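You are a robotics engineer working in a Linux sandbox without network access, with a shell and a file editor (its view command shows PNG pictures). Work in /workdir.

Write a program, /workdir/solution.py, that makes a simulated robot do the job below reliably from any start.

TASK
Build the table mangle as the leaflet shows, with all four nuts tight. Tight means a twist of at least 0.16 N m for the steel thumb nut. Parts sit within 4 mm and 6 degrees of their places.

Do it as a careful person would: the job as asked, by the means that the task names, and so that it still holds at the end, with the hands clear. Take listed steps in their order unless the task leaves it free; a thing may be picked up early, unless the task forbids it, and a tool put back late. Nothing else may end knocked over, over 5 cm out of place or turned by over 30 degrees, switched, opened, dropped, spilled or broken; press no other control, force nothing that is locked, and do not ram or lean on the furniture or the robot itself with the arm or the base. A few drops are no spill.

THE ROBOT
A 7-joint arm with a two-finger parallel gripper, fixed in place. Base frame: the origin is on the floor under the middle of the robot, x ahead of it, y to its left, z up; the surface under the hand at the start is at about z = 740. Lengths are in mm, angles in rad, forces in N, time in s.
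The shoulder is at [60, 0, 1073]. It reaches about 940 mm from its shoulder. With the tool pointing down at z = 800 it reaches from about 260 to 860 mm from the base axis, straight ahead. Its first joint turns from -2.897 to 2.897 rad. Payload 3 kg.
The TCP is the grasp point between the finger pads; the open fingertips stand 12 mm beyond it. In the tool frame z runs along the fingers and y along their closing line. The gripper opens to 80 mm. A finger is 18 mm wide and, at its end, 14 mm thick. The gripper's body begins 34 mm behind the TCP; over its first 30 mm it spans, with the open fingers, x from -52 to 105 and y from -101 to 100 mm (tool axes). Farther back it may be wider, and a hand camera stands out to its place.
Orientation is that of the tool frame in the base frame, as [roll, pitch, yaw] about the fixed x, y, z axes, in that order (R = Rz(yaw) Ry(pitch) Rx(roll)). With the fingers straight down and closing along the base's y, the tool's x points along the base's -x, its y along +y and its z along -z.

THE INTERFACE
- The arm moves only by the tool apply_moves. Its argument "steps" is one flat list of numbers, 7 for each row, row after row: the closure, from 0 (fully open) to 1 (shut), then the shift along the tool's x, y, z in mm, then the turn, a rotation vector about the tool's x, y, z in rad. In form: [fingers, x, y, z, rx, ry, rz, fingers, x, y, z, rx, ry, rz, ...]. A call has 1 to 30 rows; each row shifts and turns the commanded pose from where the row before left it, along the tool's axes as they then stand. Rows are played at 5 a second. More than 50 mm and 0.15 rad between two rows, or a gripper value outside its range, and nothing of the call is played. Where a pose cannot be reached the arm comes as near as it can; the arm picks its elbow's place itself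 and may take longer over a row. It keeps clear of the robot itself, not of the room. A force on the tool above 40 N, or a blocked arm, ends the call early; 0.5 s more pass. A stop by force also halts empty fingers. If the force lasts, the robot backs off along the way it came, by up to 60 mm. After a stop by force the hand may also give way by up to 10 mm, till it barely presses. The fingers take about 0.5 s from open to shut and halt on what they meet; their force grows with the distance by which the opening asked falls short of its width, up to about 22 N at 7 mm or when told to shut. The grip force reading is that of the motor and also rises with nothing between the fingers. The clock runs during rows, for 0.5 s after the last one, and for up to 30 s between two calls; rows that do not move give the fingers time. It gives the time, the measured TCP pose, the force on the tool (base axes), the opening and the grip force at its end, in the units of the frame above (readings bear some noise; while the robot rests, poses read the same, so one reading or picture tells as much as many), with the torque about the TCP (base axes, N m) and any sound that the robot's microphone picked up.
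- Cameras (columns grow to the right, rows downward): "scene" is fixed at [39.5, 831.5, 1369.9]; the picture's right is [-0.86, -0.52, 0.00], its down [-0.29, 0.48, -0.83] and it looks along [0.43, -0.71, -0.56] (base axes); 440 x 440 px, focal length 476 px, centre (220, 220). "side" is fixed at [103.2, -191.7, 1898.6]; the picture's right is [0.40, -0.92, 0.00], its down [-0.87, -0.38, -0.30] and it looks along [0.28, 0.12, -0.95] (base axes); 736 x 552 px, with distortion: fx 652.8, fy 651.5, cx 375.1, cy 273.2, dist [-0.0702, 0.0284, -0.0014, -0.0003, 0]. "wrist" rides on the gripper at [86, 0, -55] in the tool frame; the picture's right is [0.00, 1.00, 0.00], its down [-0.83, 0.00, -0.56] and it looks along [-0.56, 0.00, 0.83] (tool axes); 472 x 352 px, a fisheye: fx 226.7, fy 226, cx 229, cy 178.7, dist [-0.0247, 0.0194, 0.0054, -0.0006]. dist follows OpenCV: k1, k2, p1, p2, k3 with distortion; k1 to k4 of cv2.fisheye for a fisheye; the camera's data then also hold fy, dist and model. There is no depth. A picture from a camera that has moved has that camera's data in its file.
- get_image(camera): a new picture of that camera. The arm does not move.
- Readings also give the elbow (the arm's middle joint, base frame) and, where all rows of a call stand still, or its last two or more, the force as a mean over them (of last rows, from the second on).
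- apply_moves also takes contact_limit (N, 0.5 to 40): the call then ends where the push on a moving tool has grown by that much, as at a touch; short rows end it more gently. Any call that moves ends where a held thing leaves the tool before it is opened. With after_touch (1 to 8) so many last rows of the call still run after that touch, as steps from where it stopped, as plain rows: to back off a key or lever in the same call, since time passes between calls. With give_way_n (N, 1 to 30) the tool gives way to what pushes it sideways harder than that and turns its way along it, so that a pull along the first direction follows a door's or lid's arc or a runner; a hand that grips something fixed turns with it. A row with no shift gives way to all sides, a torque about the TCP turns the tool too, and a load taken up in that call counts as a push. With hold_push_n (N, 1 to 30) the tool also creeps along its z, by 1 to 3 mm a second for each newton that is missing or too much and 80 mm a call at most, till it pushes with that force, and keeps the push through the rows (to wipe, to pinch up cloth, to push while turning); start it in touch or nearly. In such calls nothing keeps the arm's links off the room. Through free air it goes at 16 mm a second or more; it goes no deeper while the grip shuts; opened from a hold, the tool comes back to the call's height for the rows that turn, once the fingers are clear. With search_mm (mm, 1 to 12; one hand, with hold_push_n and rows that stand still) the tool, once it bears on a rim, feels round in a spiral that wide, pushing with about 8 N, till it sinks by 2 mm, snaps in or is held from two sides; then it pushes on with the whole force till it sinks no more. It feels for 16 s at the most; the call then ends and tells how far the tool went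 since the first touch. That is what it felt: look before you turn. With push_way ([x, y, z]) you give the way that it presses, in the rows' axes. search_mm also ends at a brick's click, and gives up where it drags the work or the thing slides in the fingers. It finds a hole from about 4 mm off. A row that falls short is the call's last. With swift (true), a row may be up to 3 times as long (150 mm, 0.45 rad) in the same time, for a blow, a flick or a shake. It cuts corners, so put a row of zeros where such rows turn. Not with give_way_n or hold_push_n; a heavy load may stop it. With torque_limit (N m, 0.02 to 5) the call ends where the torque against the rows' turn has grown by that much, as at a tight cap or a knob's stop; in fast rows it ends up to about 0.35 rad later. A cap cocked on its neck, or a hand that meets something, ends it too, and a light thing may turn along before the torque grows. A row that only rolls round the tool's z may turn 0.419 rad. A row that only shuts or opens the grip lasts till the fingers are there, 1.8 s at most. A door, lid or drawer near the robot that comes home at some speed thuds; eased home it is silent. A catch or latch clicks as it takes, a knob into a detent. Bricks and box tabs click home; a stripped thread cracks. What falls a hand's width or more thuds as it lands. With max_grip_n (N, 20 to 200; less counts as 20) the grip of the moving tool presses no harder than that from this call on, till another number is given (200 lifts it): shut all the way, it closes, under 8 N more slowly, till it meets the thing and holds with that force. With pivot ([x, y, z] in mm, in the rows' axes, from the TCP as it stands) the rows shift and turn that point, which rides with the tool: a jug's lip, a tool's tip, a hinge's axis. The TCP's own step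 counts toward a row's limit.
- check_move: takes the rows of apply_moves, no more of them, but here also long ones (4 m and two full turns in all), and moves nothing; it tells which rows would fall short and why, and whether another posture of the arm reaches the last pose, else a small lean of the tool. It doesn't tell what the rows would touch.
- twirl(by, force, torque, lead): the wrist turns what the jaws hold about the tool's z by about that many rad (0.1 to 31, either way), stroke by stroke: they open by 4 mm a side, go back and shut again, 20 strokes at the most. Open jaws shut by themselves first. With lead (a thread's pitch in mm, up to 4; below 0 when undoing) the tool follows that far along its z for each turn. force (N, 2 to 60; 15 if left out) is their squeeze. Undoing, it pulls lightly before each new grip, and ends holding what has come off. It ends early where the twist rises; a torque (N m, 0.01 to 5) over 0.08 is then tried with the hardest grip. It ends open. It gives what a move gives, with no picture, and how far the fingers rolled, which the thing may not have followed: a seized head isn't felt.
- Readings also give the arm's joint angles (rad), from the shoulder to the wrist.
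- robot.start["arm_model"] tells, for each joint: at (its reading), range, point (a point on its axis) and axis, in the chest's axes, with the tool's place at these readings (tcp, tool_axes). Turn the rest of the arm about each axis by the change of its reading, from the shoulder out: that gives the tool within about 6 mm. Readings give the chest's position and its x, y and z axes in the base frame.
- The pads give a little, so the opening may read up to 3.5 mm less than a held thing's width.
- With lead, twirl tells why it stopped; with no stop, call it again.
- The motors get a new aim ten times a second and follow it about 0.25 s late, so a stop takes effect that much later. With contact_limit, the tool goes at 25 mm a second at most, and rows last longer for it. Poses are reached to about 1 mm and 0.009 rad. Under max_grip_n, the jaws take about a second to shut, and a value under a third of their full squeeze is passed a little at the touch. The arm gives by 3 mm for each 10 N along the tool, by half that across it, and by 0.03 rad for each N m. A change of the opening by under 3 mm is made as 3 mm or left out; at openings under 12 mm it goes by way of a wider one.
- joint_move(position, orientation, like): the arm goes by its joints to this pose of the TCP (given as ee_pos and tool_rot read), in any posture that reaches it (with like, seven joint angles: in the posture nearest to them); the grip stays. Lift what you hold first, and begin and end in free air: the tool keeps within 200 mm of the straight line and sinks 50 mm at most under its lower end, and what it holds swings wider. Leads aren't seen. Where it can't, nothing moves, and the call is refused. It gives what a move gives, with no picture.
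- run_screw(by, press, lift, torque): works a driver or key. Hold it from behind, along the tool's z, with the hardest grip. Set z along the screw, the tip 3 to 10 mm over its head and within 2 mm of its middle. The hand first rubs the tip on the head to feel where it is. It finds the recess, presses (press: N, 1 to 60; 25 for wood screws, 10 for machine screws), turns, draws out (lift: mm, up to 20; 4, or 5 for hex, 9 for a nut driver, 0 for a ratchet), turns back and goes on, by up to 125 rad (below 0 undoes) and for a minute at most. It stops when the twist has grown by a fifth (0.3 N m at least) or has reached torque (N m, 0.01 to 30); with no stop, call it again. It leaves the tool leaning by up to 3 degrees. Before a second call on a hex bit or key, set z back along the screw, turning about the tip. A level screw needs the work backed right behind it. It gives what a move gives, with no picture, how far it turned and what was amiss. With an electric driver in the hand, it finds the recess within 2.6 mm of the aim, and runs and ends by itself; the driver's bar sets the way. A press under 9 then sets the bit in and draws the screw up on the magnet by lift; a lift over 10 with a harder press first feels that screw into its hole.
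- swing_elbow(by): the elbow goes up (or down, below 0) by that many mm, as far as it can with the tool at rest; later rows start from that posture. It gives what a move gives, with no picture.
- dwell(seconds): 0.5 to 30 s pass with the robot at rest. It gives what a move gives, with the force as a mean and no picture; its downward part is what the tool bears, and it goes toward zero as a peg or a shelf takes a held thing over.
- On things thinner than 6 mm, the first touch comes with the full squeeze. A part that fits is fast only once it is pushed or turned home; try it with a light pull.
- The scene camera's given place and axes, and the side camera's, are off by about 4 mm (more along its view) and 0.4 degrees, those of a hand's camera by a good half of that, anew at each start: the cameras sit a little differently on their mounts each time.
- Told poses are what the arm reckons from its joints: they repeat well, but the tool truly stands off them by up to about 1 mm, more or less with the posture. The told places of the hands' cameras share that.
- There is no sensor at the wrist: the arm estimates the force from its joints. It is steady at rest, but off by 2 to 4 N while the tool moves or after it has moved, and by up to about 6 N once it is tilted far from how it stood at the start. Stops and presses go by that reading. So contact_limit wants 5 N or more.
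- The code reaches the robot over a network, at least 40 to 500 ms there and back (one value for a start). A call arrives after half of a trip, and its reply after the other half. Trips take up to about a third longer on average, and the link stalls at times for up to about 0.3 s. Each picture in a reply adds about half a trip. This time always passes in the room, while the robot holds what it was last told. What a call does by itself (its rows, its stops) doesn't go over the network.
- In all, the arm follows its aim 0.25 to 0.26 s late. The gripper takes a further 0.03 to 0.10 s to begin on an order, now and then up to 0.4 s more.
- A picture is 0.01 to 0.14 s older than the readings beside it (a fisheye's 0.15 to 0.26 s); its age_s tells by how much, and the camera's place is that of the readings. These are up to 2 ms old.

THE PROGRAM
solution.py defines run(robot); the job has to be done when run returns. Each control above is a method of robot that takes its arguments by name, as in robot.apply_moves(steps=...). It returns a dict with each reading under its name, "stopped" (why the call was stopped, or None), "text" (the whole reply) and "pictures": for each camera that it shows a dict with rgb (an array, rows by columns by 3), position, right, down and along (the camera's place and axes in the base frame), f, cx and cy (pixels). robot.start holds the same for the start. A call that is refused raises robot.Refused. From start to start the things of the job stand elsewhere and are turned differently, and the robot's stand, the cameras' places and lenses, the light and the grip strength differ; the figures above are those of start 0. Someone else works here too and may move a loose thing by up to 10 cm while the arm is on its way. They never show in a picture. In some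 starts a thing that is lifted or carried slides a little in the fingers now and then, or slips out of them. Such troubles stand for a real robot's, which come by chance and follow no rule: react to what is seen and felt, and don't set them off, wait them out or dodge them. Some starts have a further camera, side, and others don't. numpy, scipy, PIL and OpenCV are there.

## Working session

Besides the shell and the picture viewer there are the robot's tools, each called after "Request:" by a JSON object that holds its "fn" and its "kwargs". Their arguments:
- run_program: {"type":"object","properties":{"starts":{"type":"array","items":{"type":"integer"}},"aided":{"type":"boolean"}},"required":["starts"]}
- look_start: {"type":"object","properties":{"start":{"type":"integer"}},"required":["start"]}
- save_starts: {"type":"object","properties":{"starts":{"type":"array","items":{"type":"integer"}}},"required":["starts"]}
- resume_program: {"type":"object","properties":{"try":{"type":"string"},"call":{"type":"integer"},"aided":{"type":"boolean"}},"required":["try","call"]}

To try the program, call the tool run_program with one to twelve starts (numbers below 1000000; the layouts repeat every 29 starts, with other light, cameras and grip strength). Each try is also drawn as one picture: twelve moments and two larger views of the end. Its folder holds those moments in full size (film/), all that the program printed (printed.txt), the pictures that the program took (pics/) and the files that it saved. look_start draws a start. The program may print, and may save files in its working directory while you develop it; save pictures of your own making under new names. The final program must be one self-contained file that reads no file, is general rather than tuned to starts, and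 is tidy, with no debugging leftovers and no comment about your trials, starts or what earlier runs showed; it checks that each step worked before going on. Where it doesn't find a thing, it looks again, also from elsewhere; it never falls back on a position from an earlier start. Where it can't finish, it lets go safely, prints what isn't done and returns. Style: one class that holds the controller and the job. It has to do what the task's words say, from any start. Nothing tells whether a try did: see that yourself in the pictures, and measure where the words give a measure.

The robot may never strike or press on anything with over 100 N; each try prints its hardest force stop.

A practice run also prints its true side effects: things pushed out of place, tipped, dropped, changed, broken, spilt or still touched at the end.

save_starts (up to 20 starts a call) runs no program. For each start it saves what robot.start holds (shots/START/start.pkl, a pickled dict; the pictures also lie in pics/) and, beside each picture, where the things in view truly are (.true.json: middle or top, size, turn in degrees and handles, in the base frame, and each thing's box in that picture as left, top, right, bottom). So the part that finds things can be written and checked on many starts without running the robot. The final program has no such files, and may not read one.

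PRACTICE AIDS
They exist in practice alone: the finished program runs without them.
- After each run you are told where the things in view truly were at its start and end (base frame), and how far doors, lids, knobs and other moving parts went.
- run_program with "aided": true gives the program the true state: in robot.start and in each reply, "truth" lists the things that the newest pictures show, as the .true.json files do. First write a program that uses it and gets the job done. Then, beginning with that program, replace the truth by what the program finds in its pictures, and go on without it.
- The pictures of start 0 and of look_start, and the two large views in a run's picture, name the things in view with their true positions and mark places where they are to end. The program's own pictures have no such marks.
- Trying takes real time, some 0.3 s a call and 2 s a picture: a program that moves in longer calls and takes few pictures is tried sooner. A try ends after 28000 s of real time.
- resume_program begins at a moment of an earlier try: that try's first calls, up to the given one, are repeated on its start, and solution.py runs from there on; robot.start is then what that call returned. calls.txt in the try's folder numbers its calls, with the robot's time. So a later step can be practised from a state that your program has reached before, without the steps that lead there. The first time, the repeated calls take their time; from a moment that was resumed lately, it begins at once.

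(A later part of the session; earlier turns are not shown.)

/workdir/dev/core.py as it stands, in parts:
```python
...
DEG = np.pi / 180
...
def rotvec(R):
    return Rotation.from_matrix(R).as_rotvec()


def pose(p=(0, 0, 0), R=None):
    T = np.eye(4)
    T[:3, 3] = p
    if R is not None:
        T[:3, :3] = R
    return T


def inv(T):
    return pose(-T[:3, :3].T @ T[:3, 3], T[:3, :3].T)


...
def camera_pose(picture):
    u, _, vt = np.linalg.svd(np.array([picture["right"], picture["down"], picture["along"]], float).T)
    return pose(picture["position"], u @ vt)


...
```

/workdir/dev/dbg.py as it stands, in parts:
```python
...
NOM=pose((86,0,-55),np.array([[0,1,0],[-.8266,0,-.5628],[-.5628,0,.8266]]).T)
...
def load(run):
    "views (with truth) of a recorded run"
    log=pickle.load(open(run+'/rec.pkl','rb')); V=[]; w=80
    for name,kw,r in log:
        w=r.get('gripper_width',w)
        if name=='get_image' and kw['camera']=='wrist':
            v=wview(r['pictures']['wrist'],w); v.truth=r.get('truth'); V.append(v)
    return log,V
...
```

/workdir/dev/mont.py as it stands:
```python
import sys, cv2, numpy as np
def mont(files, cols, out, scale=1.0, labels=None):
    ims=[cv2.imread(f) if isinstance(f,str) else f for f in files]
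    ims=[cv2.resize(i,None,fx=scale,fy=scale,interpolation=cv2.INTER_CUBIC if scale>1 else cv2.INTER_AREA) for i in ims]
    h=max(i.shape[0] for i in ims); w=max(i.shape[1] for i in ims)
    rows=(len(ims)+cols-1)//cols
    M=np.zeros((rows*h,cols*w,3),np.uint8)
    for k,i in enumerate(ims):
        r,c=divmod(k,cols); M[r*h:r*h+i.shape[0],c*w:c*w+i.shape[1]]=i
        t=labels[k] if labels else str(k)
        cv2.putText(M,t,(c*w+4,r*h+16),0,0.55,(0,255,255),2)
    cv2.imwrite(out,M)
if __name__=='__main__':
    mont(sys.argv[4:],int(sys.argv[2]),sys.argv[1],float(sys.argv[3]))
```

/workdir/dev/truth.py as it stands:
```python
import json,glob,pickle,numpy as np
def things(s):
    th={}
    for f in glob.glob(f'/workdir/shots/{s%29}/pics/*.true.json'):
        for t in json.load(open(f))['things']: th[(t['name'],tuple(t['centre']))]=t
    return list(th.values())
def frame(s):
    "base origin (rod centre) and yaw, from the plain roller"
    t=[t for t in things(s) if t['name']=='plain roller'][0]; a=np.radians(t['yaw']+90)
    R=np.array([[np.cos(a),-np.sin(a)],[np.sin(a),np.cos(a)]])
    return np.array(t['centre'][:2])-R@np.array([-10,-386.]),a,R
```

```bash
cd /workdir; sed -n 300,600p dev/src/g_job.py
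```

```text
        for lay in ways_to_lay(shape, in_hand)[:2]:
            if lay.turns <= most_turns:
                yield from free_places(shape, lay, in_hand, opening, spots, self.outline, obstacles, later)

    def lay_aside(self):
        """Lays the held part down where it is easy to take up again."""
        kind, shape = self.held.kind, SHAPES[self.held.kind]
        for T in itertools.islice(self.places(kind, self.held.pose, self.held.opening, self.tool[:3, 3], 2), 0, 12, 2):
            tool = T @ inv(self.held.pose)
            if self.travel(shifted(tool, Z * 25)):
                break
        else:
            raise Setback(f"no place to lay the {kind}")
        log('LAY', kind, (inv(self.base) @ T)[:3, 3], T[2, :3])
        self.settle(shifted(tool, Z * 12))
        self.go(tool, 1.5, 10)
        self.check_hold()
        self.let_go()
        if abs(T[2, 2]) > 0.995:
            self.add_loose(kind, pose((*T[:2, 3], 0), rot(Z * heading(T))) @ shape.rests[-(shape.form == "roller")])
        else:
            self.lost.append(T[:3, 3])
        self.go(backed(tool, HOVER), 10)

    def let_go(self, gap=None):
        opening = self.held.opening if gap is None else 2 * SHAPES[self.held.kind].half[1] + 2 * gap
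        self.held = None
        self.open_to(opening)

    def move_aside(self, thing):
        """Moves a loose part to a better place, or turns it nearer upright. Returns False if no grip serves."""
        shape = SHAPES[thing.kind]
        turns = max(0, turns_to_upright(shape, thing.pose) - 1)
        options = [(grip, ways_to_lay(shape, inv(grip.tool) @ thing.pose)) for grip in self.grips(thing, other_grips)]
        options = sorted(((grip.cost + lays[0].cost, grip) for grip, lays in options if lays and lays[0].turns <= turns), key=lambda o: o[0])
        for _, grip in options[:4]:
            if next(self.places(thing.kind, inv(grip.tool) @ thing.pose, grip.opening, thing.pose[:3, 3], turns, thing), None) is not None:
                self.take(thing, grip)
                self.lay_aside()
                return True
        return False

    def clear_the_way(self):
        """Moves loose parts away from the base if the growing mangle would shut them in."""
        for thing in [thing for thing in self.loose if not thing.checked]:
            shape, later = SHAPES[thing.kind], self.solids_before(thing.kind)
            thing.checked = (bool(usable_grips(building_grips(shape, thing.pose), later, 5))
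                             or any(grip.cost < 7 for grip in usable_grips(other_grips(shape, thing.pose), later, 5)))
            if not thing.checked and any(other is thing for other in self.loose):
                log('CLEAR', thing.kind)
                self.move_aside(thing)

    def in_the_way(self, thing):
        """The loose parts that hinder that grip on a part which the fewest of them hinder."""
        shape, others = SHAPES[thing.kind], [other for other in self.loose if other is not thing]
        grips = usable_grips(building_grips(shape, thing.pose) + other_grips(shape, thing.pose), solids_of(self.fixed))
        hindering = [[other for other in others if approach_room(grip.tool[None], grip.opening, solids_of([other]))[0][0] < 3]
                     for grip in grips[:12]]
        return min(filter(None, hindering), key=len, default=[])

    def fetch(self, kind):
        """Takes up a part of this kind with a grip that is fit for building."""
        for _ in range(6):
            if self.missing(kind):
                self.search(kind)
            things = [thing for thing in self.loose if thing.kind == kind]
            if not things:
                raise Setback(f"no {kind} was found")
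            options = [(thing, grip) for thing in things for grip in self.grips(thing, building_grips)[:1]]
            if options:
                return self.take(*min(options, key=lambda option: option[1].cost))
            if not (any(self.move_aside(thing) for thing in things)
                    or any(self.move_aside(other) for thing in things for other in self.in_the_way(thing))):
                break
        for thing in things:
            self.forget(thing)
        raise Setback(f"the {kind} cannot be taken up")

    # ------------------------------------------------------------ building

    def aim_at(self, seat, height):
        """Brings the held part this high over its seat and looks. Returns the tool's pose for the part on its seat."""
        shape = SHAPES[self.held.kind]
        self.held.pose = righted(shape, self.held.pose, -Z)
        place = inv(self.base) @ seat_for(shape, self.base @ seat.pose, self.held.pose)
        goal = shifted(self.base @ place @ inv(self.held.pose), Z * height)
        if gap_between(self.aim, goal)[0] > 15 and not self.travel(goal):
            raise Setback(f"no way to the base with the {seat.kind}")
        view = self.look()
        self.measure_hold(view)
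        others = solids_of(self.fixed[1:] + [Record(kind=seat.kind, pose=view.tool @ self.held.pose)]) 
        result = fit(SHAPES["base"], self.base, [view], (0.7, 0.7, 0.3, 0, 0, 0.002), others=others)
        log('  base %.2f n%d' % (result.score, result.count), (result.pose @ place)[:3, 3] - (self.base @ place)[:3, 3])
        return (result.pose if result.score > 0.4 else self.base) @ place @ inv(self.held.pose)

    def let_go_height(self, goal):
        """How far over the goal the hand has to stop, lest its opened fingers or its wrist touch the mangle."""
        heights = np.arange(0, 40, 1.0)
        opening = round(2 * SHAPES[self.held.kind].half[1] + 7)
        room = clearance(fingers(opening), [shifted(goal, Z * height) for height in heights], solids_of(self.fixed))
        return max(heights[room < 1].max(initial=-1) + 1, TABLE + ROD_TOP - ROD_ROOM - goal[2, 3])

    def thread(self, seat):
        """Brings the held part down over the tips of its rods. Returns the tool's pose for the part on its seat."""
        entry = ROD_TOP - seat.pose[2, 3] + SHAPES[seat.kind].half[2]
        for offset in np.r_[[0 * Z], [0 * Z], 1.2 * ring(4)]:
            goal = shifted(self.aim_at(seat, entry + 14), offset)
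            self.settle(shifted(goal, Z * (entry + 3)))
            if self.go(shifted(goal, Z * (entry - 6)), 1, 8):
                return goal
            self.go(shifted(goal, Z * (entry + 14)), 4)
        raise Setback(f"the {seat.kind} does not go on its rods")

    def put_on_rods(self, seat):
        goal = self.thread(seat)
        height = self.let_go_height(goal)
        log('  let go at', height)
        for offset in np.r_[[0 * Z], 0.9 * ring(4)]:
            self.go(shifted(goal, offset + Z * (self.tool[2, 3] - goal[2, 3] + 2 * offset.any())), 1)
            if self.go(shifted(goal, offset + Z * height), 2.5, 12) or self.tool[2, 3] - goal[2, 3] < height + 2:
                break
        self.check_hold()
        self.let_go(3.5)

    def lay_in(self, seat):
        """Lowers the pan or a roller between the rods."""
        height = ROD_TOP + 14 - seat.pose[2, 3] + SHAPES[seat.kind].half[2]
        for lower in (26, 0):
            goal = self.aim_at(seat, height)
            self.settle(shifted(goal, Z * height))
            if not self.go(shifted(goal, Z * lower), 3 if lower else 1.5, 10) and self.tool[2, 3] - goal[2, 3] > 2.5:
                raise Setback(f"the {seat.kind} met something above its seat")
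            height = lower
        self.check_hold()
        self.let_go(3.5)

    def screw_on(self, seat):
        goal = self.thread(seat)
        self.go(shifted(goal, Z * (THREAD_LENGTH - 1)), 0.7, 8)
        self.check_hold()
        self.held = None
        self.tighten()
        log('  nut height', self.tool[2, 3] - goal[2, 3])

    def tighten(self):
        """Turns the nut between the fingers down till it is tight."""
        for _ in range(3):
            self.read(self.robot.twirl(by=22, force=15, torque=NUT_TORQUE, lead=NUT_PITCH))
            log('twirl', self.reply['stopped'], self.tool[:3, 3], self.opening, [l for l in self.reply['text'].split('\n') if 'rolled' in l or 'heard' in l])
            self.aim, self.closure = self.tool, 1 - self.opening / 80
            if "torque asked for" in (self.reply["stopped"] or ""):
                return
        raise Setback("the nut does not come tight")

    def hook_on(self, seat):
        """Hooks the board on its pegs aslant, as the roller leaves no room for a finger behind it."""
        goal = self.aim_at(seat, 125)
        pivot = self.base @ pose((PEG_X, 0, PEG_TOP))
        board = inv(pivot) @ shifted(goal @ self.held.pose, Z * (PEG_TOP - seat.pose[2, 3] + SHAPES[seat.kind].half[2]))

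        def aslant(angle, sunk, back=0):
            return backed(pivot @ pose((0, 0, -sunk), rot(-Y * angle * DEG)) @ board @ inv(self.held.pose), back)

        if not self.travel(aslant(24, 0, 50)):
            raise Setback("no way to the pegs")
        self.measure_hold(self.look())
        self.go(aslant(24, 0, 10), 4, 12)
        self.settle(aslant(24, 0, 8))
        way = [aslant(*step) for step in ((24, -2), (24, 0), (23, 1.5), (22, 3), (20, 4), (18, 5))]
        self.play(paced(self.aim, way, 1, 0.02), contact_limit=12)
        self.check_hold()
        self.let_go(2)
        self.go(backed(self.aim, 50), 4)

    # ------------------------------------------------------------ checking

    def inspect(self, seat):
        """Looks at a seat. Returns the pose of the part on it or above it, or None."""
        shape, place = SHAPES[seat.kind], self.base @ seat.pose
        x, y, z = seat.pose[:3, 3]
        others = solids_of(self.fixed[:-1])
        free = shape.form in ("pan", "roller")
        spread = (1 + free, 1 + 2 * free, 3, 0.03 * (shape.half[0] > 50), 0.03 + 0.1 * (shape.form == "board"), 0.015 * free)
        rises = np.arange(0, 25 if shape.half[0] > 50 else ROD_TOP - z + shape.half[2] + 5, 6)
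        self.open_to(80)
        for stand in ((min(x, 0) - 55, 0.4 * y, 235, 180), (x, y + 50, 235, 90), (x, y - 50, 235, 270)):
            if self.travel(self.over_base(*stand)):
                view = self.look()
                fits = [fit(shape, shifted(place, Z * rise), [view], spread, self.base[:3, :3], others) for rise in rises]
                best = max(fits, key=lambda result: result.score + 0.05 * (result is fits[0]))
                log('  seat', *['%.2f' % f.score for f in fits], 'n%d' % best.count, (inv(self.base) @ best.pose)[:3, 3] - seat.pose[:3, 3], '%.1f deg' % (gap_between(best.pose, place)[1] / DEG), 'match', outline_match(shape, best.pose[None], [view], [evidence(view, shape.colour, self.fixed[:-1])]))
                if best.score > 0.45:
                    return best.pose
        return None

    def come_down(self, point, opening, limit):
        """Lowers the empty hand, between the rods if need be, to a point of the base's frame or to a touch."""
        self.open_to(opening)
        above = self.over_base(*point[:2], max(point[2], ROD_TOP) + 30, 180)
        if not self.travel(above):
            raise Setback("no way to the mangle")
        self.settle(above)
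        return self.go(self.over_base(*point, 180), 2.5, limit)

    def press_down(self, seat):
        """Nudges a part that has caught on its rods or pegs down to its seat."""
        shape = SHAPES[seat.kind]
        self.come_down(seat.pose[:3, 3] + (-9 * (shape.form == "board"), 0, shape.half[2] + FINGERTIP), 13, 15)
        self.withdraw()

    def tighten_at(self, T):
        """Grips the nut at T and turns it tight."""
        if not self.come_down(moved(inv(self.base), T[:3, 3]) + SHAPES["thumb nut"].grip + Z, 36, 10):
            raise Setback("the fingers met something at a nut")
        self.tighten()
        self.withdraw()

    def confirm(self, seat):
        """Makes sure that the part that was last let go is on its seat, or else counts it as loose again."""
        shape, place = SHAPES[seat.kind], self.base @ seat.pose
        self.fixed.append(Record(kind=seat.kind, pose=place))
        self.withdraw()
        for _ in range(4):
            T = self.inspect(seat)
            if T is not None and (np.array(gap_between(T, place)) < (3, 4 * DEG)).all():
                return
            if T is None or shape.form in ("pan", "roller"):
                break
            if seat.kind == "thumb nut":
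                self.tighten_at(T)
            else:
                self.press_down(seat)
        self.fixed.pop()
        if T is None:
            self.lost.append(place[:3, 3])
        else:
            self.add_loose(seat.kind, T, True)
        raise Setback(f"the {seat.kind} is not on its seat")

    # ------------------------------------------------------------ the whole job

    def build(self, seat):
        self.clear_the_way()
        self.fetch(seat.kind)
        ways = {"pan": self.lay_in, "roller": self.lay_in, "board": self.hook_on}
        install = self.screw_on if seat.kind == "thumb nut" else ways.get(SHAPES[seat.kind].form, self.put_on_rods)
        try:
            install(seat)
        except Setback:  # a part that slips out right over its seat may well have come to rest on it
            log('setback in install')
            if self.held or np.linalg.norm((self.tool - self.base @ seat.pose)[:2, 3]) > 65:
                raise
        self.confirm(seat)
        self.left.pop(0)

    def recover(self):
        """Backs off, and lays down what the hand still holds."""
        if self.held:
            self.withdraw(Z)
            self.lay_aside()
        else:
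            self.withdraw()

    def persist(self, action, *details):
        """Does an action, and after a setback tries it again, several times."""
        for attempt in range(8):
            try:
                if attempt:
                    self.recover()
                return action(*details)
            except (Setback, self.robot.Refused) as setback:
                log('SETBACK', setback)
                trouble = setback
        raise Setback(trouble)

    def run(self):
        unchecked = [seat for seat in STEPS if seat.kind == "thumb nut"]
        try:
            self.persist(self.locate_base)
            self.persist(self.take_inventory)
            for seat in STEPS:
                log('STEP', len(STEPS) - len(self.left), seat.kind, 'clock', self.reply['clock'])
                self.persist(self.build, seat)
            while unchecked:
                self.persist(self.tighten_at, self.base @ unchecked[0].pose)
                unchecked.pop(0)
        except Setback as setback:
            print(f"Gave up: {setback}.")
            print("Not built in:", ", ".join(seat.kind for seat in self.left) or "nothing")
            print("Nuts not checked for tightness:", len(unchecked))
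        with suppress(Setback, self.robot.Refused):
            self.recover()
            self.travel(self.over_base(-120, 0, 300, 180))


def run(robot):
    MangleBuilder(robot).run()
```

```bash
cd /workdir; cat dev/dbg.py dev/build.py dev/ed.py dev/lg.sh; cat dev/t12.py dev/t16.py; ls runs | tail -20
```

```text
import sys,pickle,glob,json,time; sys.path.insert(0,'/workdir/dev')
import os; os.system('python /workdir/dev/build.py')
from core import *
import core
from mont import mont
np.set_printoptions(suppress=True, precision=2, linewidth=180)
NOM=pose((86,0,-55),np.array([[0,1,0],[-.8266,0,-.5628],[-.5628,0,.8266]]).T)
def hand_of(tool,w): return solids_at(joined([fingers(round(w)),PALM]),tool)
def wview(pic,w=80):
    v=make_view(pic); v.tool=v.told@inv(NOM); v.hand=hand_of(v.tool,w); return v
def draw(view,items,k=3,crop=None,others=None):
    im=cv2.resize(np.clip(view.rgb,0,255).astype(np.uint8)[...,::-1],None,fx=k,fy=k,interpolation=cv2.INTER_CUBIC); allp=[]
    for shape,T in items:
        s=visible_edges(shape,T,view,others)
        if not len(s.points): continue
        off,st=nearest_edges(s,1.5); allp.append(s.pixels)
        for p,o,g in zip(s.pixels,off,st):
            cv2.circle(im,tuple(np.rint(((p+.5)*k-.5)*8).astype(int)),8,(0,255,0) if g>.3 and abs(o)<.8 else (255,0,255),-1,cv2.LINE_AA,3)
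    if crop and allp:
        c=(np.concatenate(allp).min(0)+np.concatenate(allp).max(0))/2; x,y=np.clip(c-crop/2,0,np.array(view.rgb.shape[1::-1])-crop).astype(int)*k
        im=im[y:y+crop*k,x:x+crop*k]
    return im
def tpose(t):
    n=t['name']; yaw=t['yaw']+(0 if n in('drip pan','feed board') else 90)
    T=pose(t['centre'],rot(Z*yaw*DEG))
    return T@pose((-22,0,0)) if n=='crank roller' else T
def six(T): return np.r_[T[:3,3],rotvec(T[:3,:3])/DEG]
import truth as TR
def load(run):
    "views (with truth) of a recorded run"
    log=pickle.load(open(run+'/rec.pkl','rb')); V=[]; w=80
    for name,kw,r in log:
        w=r.get('gripper_width',w)
        if name=='get_image' and kw['camera']=='wrist':
            v=wview(r['pictures']['wrist'],w); v.truth=r.get('truth'); V.append(v)
    return log,V
def true_base(s):
    o,a,R=TR.frame(s); return pose((*o,740),rot(Z*a))
def dims(make,p0,items,iters=3,prior=1.0):
    "items: list of (views, T, spread, others); joint linear solve for dims with per-item pose free"
    p=np.array(p0,float)
    for it in range(iters):
        sh=make(p); alts=[make(p+0.02*e) for e in np.eye(len(p))]; H=np.eye(len(p))/prior**2; g=(p0-p)/prior**2; sc=[]
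        for item in items:
            views,T,spread,others=item
            r=fit(sh,T,views,spread,others=others); T=item[1]=r.pose; sc.append(r.score); Js=[];Ks=[];os_=[];ws=[]
            for v in views:
                s=visible_edges(sh,T,v,others)
                if len(s.points)<5: continue
                off,st=nearest_edges(s,2.0); J=[]
                for a in alts:
                    q=visible_edges(a,T,v,others)
                    i=np.linalg.norm(s.points[:,None]-q.points,axis=2).argmin(1); d=((q.pixels[i]-s.pixels)*s.normal).sum(1)/0.02
                    J.append(np.where(np.abs(d)<8,d,0))
                K=[((project(v,moved(pose(T[:3,3]+e[:3],rot(e[3:])@T[:3,:3]),s.points))-s.pixels)*s.normal).sum(1)/0.01 for e in np.diag(spread)*0.01]
                Js.append(np.array(J).T); Ks.append(np.array(K).T); os_.append(off); ws.append(s.weight*st/(1+(off/1.0)**2)**2)
            if not Js: continue
            J,K,o,w=map(np.concatenate,(Js,Ks,os_,ws)); A=np.linalg.inv(K.T*w@K+np.eye(6)); B=J.T*w@K
            H+=J.T*w@J-B@A@B.T; g+=J.T@(w*o)-B@A@(K.T@(w*o))
        p=p+np.linalg.solve(H,g); print(p,'score %.3f'%np.mean(sc))
    return p
def calibrated():
    "all survey runs, calibrated: list of (start, views, base pose, log)"
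    out=[]
    for r in sorted(glob.glob('/workdir/runs/016*'))+['/workdir/runs/015_start201']:
        s=int(r.split('start')[1]); log,V=load(r); B=true_base(s)
        f=fit(SHAPES['base'],B,[v for v in V[:16] if np.linalg.norm(v.tool[:2,3]-B[:2,3])<140],(3,3,.5,0,0,.01),search=6,mount=np.eye(4))
        for v in V: v.pose=v.told@f.mount
        out.append((s,V,f.pose,log))
    return out
def paint(v):
    im=np.zeros(v.rgb.shape,np.uint8); im[v.open]=(255,0,255)
    for n,c in [('table',(140,120,100)),('paper',(255,255,255)),('cream',(150,220,240)),('black',(50,50,50)),('yellow',(0,160,255)),('green',(0,130,0)),('blue',(255,60,0)),('red',(0,0,255))]: im[v.colours[n]]=c
    return im
def bgr(v): return np.clip(v.rgb,0,255).astype(np.uint8)[...,::-1].copy()
_REC={}
def rec(run):
    if run not in _REC: _REC[run]=pickle.load(open('/workdir/runs/%s/rec.pkl'%run,'rb'))
    return _REC[run]
def at(run,call,colours=True):
    "the view of a recorded get_image call and the job's state then"
    name,kw,r=rec(run)[call]; assert name=='get_image',name
    st=Record(**pickle.loads(r['state'])); pic=r['pictures']['wrist']; tool=camera_pose(pic)@inv(st.lens)
    v=make_view(pic,solids_at(joined([fingers(round(st.opening)),PALM]),tool)); v.tool,v.pose=tool,v.told@st.mount; v.truth=r.get('truth')
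    if colours and st.base is not None: sort_colours(v,st.base)
    return v,st
def after(run,call):
    "the state at the next picture"
    L=rec(run); return Record(**pickle.loads(next(r for n,k,r in L[call+1:] if n=='get_image')['state']))
"python dev/build.py [dev]: concatenates dev/src into dev/core.py (and solution.py with final / dev)"
import glob,sys
src=''.join(open(f).read() for f in sorted(glob.glob('/workdir/dev/src/*.py')))
open('/workdir/dev/core.py','w').write(src+'\ndef log(*a): pass\n')
if 'final' in sys.argv:
    import re
    open('/workdir/solution.py','w').write(''.join(l for l in src.splitlines(True) if not re.search(r'(^|[ :])log\(',l)))
if 'dev' in sys.argv: open('/workdir/solution.py','w').write(src+open('/workdir/dev/tail.py').read())
"helpers for editing the sources: f=File('g_job'); f.rep(a,b); f.method(name,text); f.save()"
import re,glob
class File:
    def __init__(s,n): s.p=glob.glob('/workdir/dev/src/*%s*.py'%n)[0]; s.s=open(s.p).read()
    def rep(s,a,b,every=False):
        assert s.s.count(a)==1 or every and s.s.count(a),(s.s.count(a),a)
        s.s=s.s.replace(a,b); return s
    def method(s,name,new):
        m=re.search(r'    def %s\(.*?(?=\n    def |\n    # ---|\n\ndef |\Z)'%name,s.s,re.S); assert m,name
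        s.s=s.s[:m.start()]+(new.strip('\n')+'\n' if new.strip() else '')+s.s[m.end()+(0 if new.strip() else 1):]; return s
    def func(s,name,new):
        m=re.search(r'^def %s\(.*?(?=\n\n\n|\Z)'%name,s.s,re.S|re.M); assert m,name
        s.s=s.s[:m.start()]+new.strip('\n')+s.s[m.end():]+('\n' if m.end()==len(s.s) else ''); return s
    def save(s): open(s.p,'w').write(s.s)
#!/bin/bash
# lg.sh run from to [all]: log lines between two call numbers
awk -v a=${2:-0} -v b=${3:-99999} '{n=substr($1,2)+0} (n>=a&&n<=b)||$1!~/^\[/' runs/$1/log.txt | { if [ -z "$4" ]; then grep -v "play [0-9]* {[^}]*} None [^h]*$"; else cat; fi; } | sed -e "s/stopped in row/row/; s/the force on the tool changed by as much as was asked; the commanded pose now lies on the row's line, as far along as the tool got/TOUCH/; s/; the commanded pose is now the measured one//; s/(the readings are from after the stop)//; s/{'contact_limit': \([0-9]*\)}/L\1/; s/  */ /g; s/\[ /[/g" | cut -c1-170
from dbg import *
def tp(r): return pose(r['ee_pos'],Rotation.from_euler('xyz',r['tool_rot']).as_matrix())
for run in sorted(glob.glob('runs/018*')):
    L=rec(run[5:]); A=[];b=[];RR=[]
    print(run,'start lens',six(inv(NOM)@inv(tp(L[0][2]))@camera_pose(L[0][2]['pictures']['wrist'])), (inv(tp(L[0][2]))@camera_pose(L[0][2]['pictures']['wrist']))[:3,3])
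    for i,(name,kw,r) in enumerate(L):
        if name=='get_image' and L[i-1][0]=='apply_moves':
            C=camera_pose(r['pictures']['wrist']); P=tp(L[i-1][2])
            A.append(np.c_[P[:3,:3],np.eye(3)]); b.append(C[:3,3]-P[:3,3]); RR.append(rotvec(P[:3,:3].T@C[:3,:3]@NOM[:3,:3].T)/DEG)
    A=np.concatenate(A); b=np.concatenate(b)
    x=np.linalg.lstsq(A[:,:3],b,rcond=None)[0]; print('  tool only',x,(b-A[:,:3]@x).reshape(-1,3).std(0))
    x=np.linalg.lstsq(A,b,rcond=None)[0]; print('  tool+world',x,(b-A@x).reshape(-1,3).std(0),'rot',np.mean(RR,0),np.std(RR,0))
from dbg import *
def pan(p):
    L,W,r,z=p
    s=[box((-84,84),(-29,29),(-9,3),seen=False)]
    s+=[box((-L+5,L-5),(k*(W-2*r),k*W),(z-r,z+r),fillet=r) for k in SIDES]+[box((k*(L-2*r),k*L),(-W+5,W-5),(z-r,z+r),fillet=r) for k in SIDES]
    return make_shape(s,spacing=3.0)
items=[]; hands=[]
for run in sorted(glob.glob('runs/018*')):
    run=run[5:]; s=int(run.split('start')[1]); L=rec(run); V=[]
    t=[t for t in TR.things(s) if t['name']=='drip pan'][0]; T=tpose(t); seen=False
    for i,(n,k,r) in enumerate(L):
        if n=='get_image' and i>30:
            v,st=at(run,i,False)
            if st.held and st.held.kind=='drip pan':
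                seen=True; hands.append((run,i,v,st))
            if not seen and np.linalg.norm(v.pose[:3,3]-T[:3,3])<330: V.append(v)
    others=solids_of([Record(kind='base',pose=st.base)])
    r=fit(pan([85,30,1.5,7.5]),T,V,(3,3,.3,0,0,.02),others=others,search=5); print(s,len(V),r.score,r.pose[:3,3]-T[:3,3])
    items.append([V,r.pose,(3,3,.2,1e-4,1e-4,.02),others])
p=dims(pan,np.array([85,30,1.5,7.5]),items,iters=4)
for it in items: print(it[1][:3,3])
ims=[]
for run,i,v,st in hands[::3][:6]:
    r=fit(pan(p),v.tool@st.held.pose,[v],(4,1,3,.003,.03,.003),v.tool[:3,:3],search=16); print(run,i,'%.2f'%r.score,six(inv(v.tool)@r.pose@TURNED_OVER),(inv(v.tool)@r.pose)[2,0]/DEG)
    ims.append(draw(v,[(pan(p),r.pose)],k=2)[:,150:780])
cv2.imwrite('/tmp/a.png',np.vstack([np.hstack(ims[:3]),np.hstack(ims[3:6])]))
012_start0
013_start0
014_start116
014_start29
014_start58
014_start87
015_start200
015_start201
016_start200
016_start209
016_start213
016_start214
016_start216
016_start223
016_start225
017_start27
018_start0
018_start15
018_start27
018_start3
```

```bash
cd /workdir; cat dev/tail.py; python dev/t12.py; grep -n "let go at" -A6 runs/018_start27/log.txt | cut -c1-220 | head -40
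```

```text
# ---- dev recorder
import pickle, traceback, time
np.set_printoptions(suppress=True, precision=1, linewidth=200)
CALLS=[0]
def log(*a): print('[%d]'%CALLS[0],*a,flush=True)
class Recorder:
    def __init__(s, robot):
        s.robot=robot; s.start=robot.start; s.Refused=robot.Refused; s.log=[('start',{},robot.start)]; s.job=None
    def __getattr__(s, name):
        def call(**kw):
            r=getattr(s.robot,name)(**kw); CALLS[0]+=1
            if name=='get_image' and s.job is not None:
                j=s.job; r['state']=pickle.dumps({k:getattr(j,k) for k in ('mount','lens','base','fixed','loose','held','opening')})
            s.log.append((name,kw,r)); return r
        return call
def run(robot):
    rec=Recorder(robot); t0=time.time()
    import contextlib
    try:
        with open('log.txt','w') as f, contextlib.redirect_stdout(f):
            rec.job=MangleBuilder(rec)
            try: rec.job.run()
            except Exception: traceback.print_exc(file=f)
    finally: pickle.dump(rec.log,open('rec.pkl','wb'))
    L=open('log.txt').read().split('\n')
    print('calls',CALLS[0],'real %.0f cpu %.0f'%(time.time()-t0,time.process_time()),*[l[:110] for l in L if l and l[0] not in '[ '],sep=' | ')
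runs/018_start0 start lens [ 0.97  0.61  0.17  0.07 -0.01 -0.14] [ 85.4    0.97 -55.2 ]
  tool only [ 85.28   0.33 -55.18] [0.38 0.34 0.16]
  tool+world [ 85.62   0.05 -54.46   0.31   0.99   0.71] [0.24 0.18 0.15] rot [ 0.03  0.04 -0.1 ] [0.05 0.08 0.08]
runs/018_start15 start lens [-0.71 -0.55 -0.25 -0.02 -0.05  0.09] [ 86.6   -0.71 -54.9 ]
  tool only [ 85.93   0.16 -55.07] [0.24 0.32 0.16]
  tool+world [ 85.63   0.01 -54.24  -0.85  -0.39   0.86] [0.17 0.18 0.15] rot [-0.    0.04  0.1 ] [0.04 0.04 0.05]
runs/018_start27 start lens [ 0.56  0.66  0.45 -0.04  0.11 -0.12] [ 85.2    0.56 -55.  ]
  tool only [ 85.62   0.12 -55.05] [0.22 0.21 0.19]
  tool+world [ 85.62  -0.   -54.53   0.53   0.61   0.51] [0.19 0.18 0.19] rot [ 0.02  0.02 -0.07] [0.06 0.06 0.06]
runs/018_start3 start lens [-0.34  1.56  0.74 -0.03 -0.09  0.03] [ 84.29  -0.34 -55.27]
  tool only [ 85.43  -0.53 -55.34] [0.41 0.41 0.16]
  tool+world [ 85.65   0.03 -54.21   1.05  -0.73   1.11] [0.14 0.15 0.15] rot [-0.01  0.01  0.05] [0.05 0.04 0.04]
77:[117]   let go at 23.099973817422324
78-[118] play 2 {} None [544.9 110.2 916.9] [0.  0.1 0.1] 23.7 [-1.1, -0.7, 0.1]
79-[119] play 30 {'contact_limit': 12} None [545.1 110.5 842.4] [ 0.2  0.4 -0.7] 23.7 [4.3, 0.4, 0.1]
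80-[120] play 10 {'contact_limit': 12} None [545.  110.6 820. ] [ 0.1  0.5 -1. ] 23.7 [3.8, 0.1, -0.1]
81-[121] play 3 {} None [545.  110.6 819.6] [ 0.1  0.3 -0.9] 30.7 [0.0, -0.4, -0.7]
82-[122] play 13 {} None [544.9 110.  933.8] [-1.5  0.  -1.7] 30.7 [-0.7, -1.1, -0.2]
83-[123] play 3 {} None [544.9 109.9 934.1] [-0.8 -0.1 -0.5] 79.3 [-0.3, -0.3, -0.2]
--
103:[141]   let go at 22.350714058728727
104-[142] play 2 {} None [ 542.6 -110.8  918.2] [-0.1 -0.1  0.3] 23.7 [2.3, -1.1, -0.8]
105-[143] play 30 {'contact_limit': 12} stopped in row 27: the force on the tool changed by as much as was asked; the commanded pose now lies on the row's line, as far along as the tool got [ 543.  -110.4  858.1] [ 0.3  
106-[144] play 4 {} None [ 542.8 -109.8  860.3] [-0.5  0.3  0.2] 23.7 [3.5, -0.9, -1.8]
107-[145] play 17 {'contact_limit': 12} stopped in row 5: the force on the tool changed by as much as was asked; the commanded pose now lies on the row's line, as far along as the tool got [ 543.  -109.9  858. ] [-0.3  0
108-[146] play 4 {} None [ 542.8 -109.9  861.2] [0.8 0.2 1.2] 23.7 [6.7, 0.9, -2.2]
109-[147] play 17 {'contact_limit': 12} stopped in row 4: the force on the tool changed by as much as was asked; the commanded pose now lies on the row's line, as far along as the tool got [ 542.6 -109.9  859.8] [ 0.6  0
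```

```bash
cd /workdir; cat > dev/t19.py <<'E'
from dbg import *
def tp(r): return pose(r['ee_pos'],Rotation.from_euler('xyz',r['tool_rot']).as_matrix())
A=[]
for s in range(29):
    r=pickle.load(open('shots/%d/start.pkl'%s,'rb')); L=inv(tp(r))@camera_pose(r['pictures']['wrist'])
    A.append(np.r_[L[:3,3],rotvec(L[:3,:3]@NOM[:3,:3].T)/DEG]); print(s,A[-1],r['ee_pos'],r['tool_rot'])
print(np.mean(A,0),np.std(A,0))
E
python dev/t19.py; for s in 0 3 15 27; do echo == $s; grep -n "row's line" runs/018_start$s/log.txt | cut -c1-60,200-330 | head -12; done
```

```text
0 [ 85.4    0.97 -55.2    0.09   0.07  -0.11] [399.7, 274.9, 1105.7] [3.141, 0.0, 3.142]
1 [ 86.31  -0.86 -55.23  -0.07  -0.01  -0.07] [333.0, -204.4, 1095.3] [3.14, -0.002, -3.141]
2 [ 86.1    0.93 -55.2   -0.01   0.13   0.03] [426.0, 248.8, 1081.2] [3.142, 0.0, -3.141]
3 [ 84.29  -0.34 -55.27   0.05  -0.03   0.07] [451.5, 19.1, 1084.3] [-3.142, 0.002, -3.14]
4 [ 86.3   -0.73 -55.1   -0.02   0.05   0.08] [321.7, 424.8, 1149.0] [-3.142, 0.0, 3.141]
5 [ 86.4    0.92 -55.     0.05   0.02  -0.02] [180.2, 334.0, 1110.8] [3.142, 0.0, -3.14]
6 [ 84.99   0.47 -55.27  -0.05   0.05   0.07] [441.1, 143.1, 1140.6] [3.141, 0.002, -3.14]
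7 [ 84.7    0.71 -55.3   -0.01   0.02  -0.03] [118.9, 520.7, 1148.2] [3.142, 0.0, -3.14]
8 [ 86.6    0.47 -55.1    0.    -0.05  -0.07] [386.8, -76.8, 1085.2] [-3.142, 0.0, 3.141]
9 [ 85.8    0.86 -55.4   -0.07   0.09  -0.09] [82.8, 379.5, 1098.8] [-3.14, 0.0, 3.141]
10 [ 86.3   -0.85 -54.9   -0.09   0.09   0.06] [348.7, 226.5, 1161.9] [3.14, 0.0, 3.14]
11 [ 86.     0.87 -55.    -0.     0.04   0.07] [388.8, -277.7, 1084.5] [3.141, 0.0, -3.14]
12 [ 86.7   -0.1  -55.2   -0.01   0.    -0.04] [422.1, -63.2, 1100.6] [-3.141, 0.0, 3.142]
13 [ 86.71   0.47 -55.03  -0.08   0.09   0.05] [399.7, 93.4, 1149.8] [-3.14, -0.002, 3.14]
14 [ 85.     0.52 -55.    -0.     0.02  -0.01] [113.8, 418.2, 1074.5] [-3.141, 0.0, 3.141]
15 [ 86.6   -0.71 -54.9   -0.01  -0.02   0.11] [425.6, 169.2, 1104.6] [3.141, 0.0, 3.14]
16 [ 86.6    0.97 -54.9   -0.     0.09   0.  ] [73.2, 536.6, 1116.4] [-3.142, 0.0, 3.141]
17 [ 86.2    0.4  -55.3    0.03   0.03  -0.02] [381.3, -148.4, 1152.6] [3.141, 0.0, -3.142]
18 [ 85.21  -0.81 -54.73   0.02   0.04   0.02] [364.4, 110.8, 1121.6] [-3.142, -0.002, 3.14]
19 [ 86.    -0.82 -55.2    0.01   0.11   0.04] [69.5, 529.1, 1158.5] [-3.14, 0.0, -3.142]
20 [ 84.7    0.24 -55.1    0.04   0.03   0.05] [375.5, 307.4, 1072.3] [3.142, 0.0, -3.142]
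21 [ 84.4   -0.77 -55.2   -0.15  -0.01  -0.05] [465.9, 135.4, 1060.6] [-3.141, 0.0, -3.142]
22 [ 84.7   -0.84 -54.9    0.03   0.05  -0.04] [443.1, 260.2, 1089.0] [-3.142, 0.0, 3.142]
23 [ 86.31   0.63 -55.03  -0.03   0.12   0.08] [455.5, 80.7, 1060.4] [3.142, -0.002, -3.141]
24 [ 86.1   -1.36 -55.2    0.15  -0.08  -0.09] [392.9, 120.6, 1086.0] [3.14, 0.0, 3.141]
25 [ 86.3   -0.47 -54.9    0.02   0.     0.05] [288.9, 389.7, 1141.7] [-3.141, 0.0, -3.142]
26 [ 85.8    1.03 -55.     0.05  -0.05  -0.  ] [484.9, 265.2, 1124.4] [3.142, 0.0, 3.141]
27 [ 85.2    0.56 -55.    -0.03  -0.04  -0.16] [478.1, 82.5, 1106.3] [-3.14, 0.0, 3.141]
28 [ 86.1   -0.89 -55.2   -0.07   0.02   0.12] [96.3, -435.8, 1089.8] [3.142, 0.0, 3.142]
[ 85.79   0.05 -55.1   -0.01   0.03   0.  ] [0.74 0.76 0.16 0.06 0.05 0.07]
== 0
87:[89] play 30 {'contact_limit': 12} stopped in row 7: the  904.4] [ 0.8 -0.4 61.2] 23.7 [3.5, -0.1, -0.1]
89:[91] play 30 {'contact_limit': 12} stopped in row 5: the  904.1] [ 0.2 -0.4 70.9] 23.7 [4.1, -0.3, -0.7]
91:[93] play 30 {'contact_limit': 12} stopped in row 5: the  904.2] [ 1.  -0.1 73.3] 23.7 [0.5, 0.6, -0.5]
93:[95] play 30 {'contact_limit': 12} stopped in row 4: the  904. ] [ 1.3  0.3 73. ] 23.7 [1.2, 1.6, 0.0]
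212:[206] play 19 {'contact_limit': 10} stopped in row 19: t2.7 797. ] [-0.1  0.4  3.4] 39.0 [0.4, -0.6, -3.8]
244:[233] play 19 {'contact_limit': 10} stopped in row 13: t0.9 808.7] [-0.4 -0.2 10. ] 39.0 [0.4, 0.3, -6.3]
277:[261] play 19 {'contact_limit': 10} stopped in row 18: t0.7 798.1] [ 0.1 -0.4  3.3] 39.0 [-0.5, 0.7, -3.7]
308:[287] play 19 {'contact_limit': 10} stopped in row 12: t0.  808. ] [-0.2  3.6 13.2] 39.0 [0.4, 2.3, -8.1]
341:[315] play 19 {'contact_limit': 10} stopped in row 15: t1.  798.1] [-0.1  0.1  9.5] 39.0 [-1.1, -0.4, -4.6]
375:[344] play 19 {'contact_limit': 10} stopped in row 19: t0.5 797.7] [0.5 0.8 1. ] 39.0 [-1.6, -1.0, -6.7]
405:[371] play 19 {'contact_limit': 10} stopped in row 6: th.5 814.1] [-0.1  0.7 20.8] 39.0 [-0.9, -1.3, -7.0]
436:[397] play 19 {'contact_limit': 10} stopped in row 19: t4.8 798.2] [0.1 0.  3.2] 39.0 [-1.5, -0.3, -2.6]
== 3
92:[97] play 30 {'contact_limit': 12} stopped in row 9: the .8  905.1] [ 0.1  0.1 61.6] 23.6 [-0.4, 0.9, 0.6]
94:[99] play 30 {'contact_limit': 12} stopped in row 4: the .7  905.1] [-0.4 -0.4 71.9] 23.6 [-0.6, 0.6, 0.5]
96:[101] play 30 {'contact_limit': 12} stopped in row 3: the0.6  905.3] [ 0.8 -0.3 72.1] 23.6 [4.2, -1.1, -0.4]
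98:[103] play 30 {'contact_limit': 12} stopped in row 3: the0.7  905.2] [ 0.7  0.8 71.9] 23.6 [1.0, 0.8, -1.0]
100:[105] play 30 {'contact_limit': 12} stopped in row 5: th60.9  905. ] [-0.4  0.6 71.8] 23.6 [2.0, 2.1, 1.2]
131:[133] play 19 {'contact_limit': 10} stopped in row 18: t1.  771.9] [ 0.9 -0.4  5.9] 59.8 [-0.8, -1.4, 1.1]
165:[163] play 19 {'contact_limit': 10} stopped in row 19: t1.8 772.2] [ 0.7 -0.1  6.1] 59.8 [-0.6, 0.6, 2.2]
198:[192] play 19 {'contact_limit': 10} stopped in row 18: t2.  776. ] [ 0.5 -0.4  6.1] 59.6 [0.3, 1.3, -1.1]
231:[221] play 19 {'contact_limit': 10} stopped in row 18: t2.1 776.2] [1.3 0.3 6.2] 59.6 [0.4, 0.0, -0.8]
272:[256] play 19 {'contact_limit': 10} stopped in row 19: t2.  768.1] [-0.1  0.   2.8] 59.8 [-0.2, 1.3, 1.2]
305:[286] play 19 {'contact_limit': 10} stopped in row 19: t1.2 771.6] [ 0.5 -0.2  5.4] 59.8 [0.2, -1.2, 0.1]
== 15
83:[89] play 30 {'contact_limit': 12} stopped in row 9: the  905.3] [ 0.5  0.1 61.9] 23.8 [1.8, 1.3, 2.6]
85:[91] play 30 {'contact_limit': 12} stopped in row 5: the  904.1] [ 0.1 -0.5 70.8] 23.8 [1.3, 2.2, 0.1]
87:[93] play 30 {'contact_limit': 12} stopped in row 5: the  905.4] [ 0.7 -0.5 72.2] 23.8 [3.4, 1.4, 1.2]
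89:[95] play 30 {'contact_limit': 12} stopped in row 5: the  905.5] [ 0.6  0.7 72.3] 23.8 [3.7, 1.2, 2.2]
91:[97] play 30 {'contact_limit': 12} stopped in row 5: the  905.7] [-0.6  0.7 72.4] 23.8 [3.4, 2.4, 0.8]
115:[119] play 30 {'contact_limit': 12} stopped in row 9: th.6 904.5] [-0.1  0.1 61.1] 23.8 [1.0, 1.3, 2.0]
147:[148] play 19 {'contact_limit': 10} stopped in row 18: t4.6 771.3] [-0.3  0.1  6. ] 59.8 [3.0, 0.3, 2.5]
177:[173] play 19 {'contact_limit': 10} stopped in row 19: t4.9 771.1] [ 0.3 -0.8  4.6] 59.8 [1.8, 1.0, 0.9]
209:[200] play 19 {'contact_limit': 10} stopped in row 18: t3.4 771.6] [-0.2 -0.3  5.9] 59.8 [2.3, 1.9, 1.4]
269:[252] play 19 {'contact_limit': 10} stopped in row 10: t2.3 809.4] [-1.   2.3 16.1] 39.2 [0.2, 3.5, -4.2]
303:[281] play 19 {'contact_limit': 10} stopped in row 18: t2.2 798.9] [-0.7  2.4  4.4] 39.2 [1.0, 0.7, -0.4]
335:[308] play 19 {'contact_limit': 10} stopped in row 18: t1.5 798.6] [-0.7  0.5  3.4] 39.2 [2.5, 2.0, -1.2]
== 27
105:[143] play 30 {'contact_limit': 12} stopped in row 27: t110.4  858.1] [ 0.3  0.3 14.7] 23.7 [1.9, -1.0, -2.2]
107:[145] play 17 {'contact_limit': 12} stopped in row 5: th09.9  858. ] [-0.3  0.2 37. ] 23.7 [1.2, 0.6, -2.2]
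109:[147] play 17 {'contact_limit': 12} stopped in row 4: th09.9  859.8] [ 0.6  0.2 38.8] 23.7 [2.0, -1.2, 0.2]
111:[149] play 18 {'contact_limit': 12} stopped in row 5: th10.7  858.3] [ 1.4  0.6 37.3] 23.7 [1.1, -0.8, -1.4]
143:[178] play 19 {'contact_limit': 10} stopped in row 19: t1.6 770.6] [-0.2  0.   3.2] 59.8 [-1.3, -0.7, 1.2]
```

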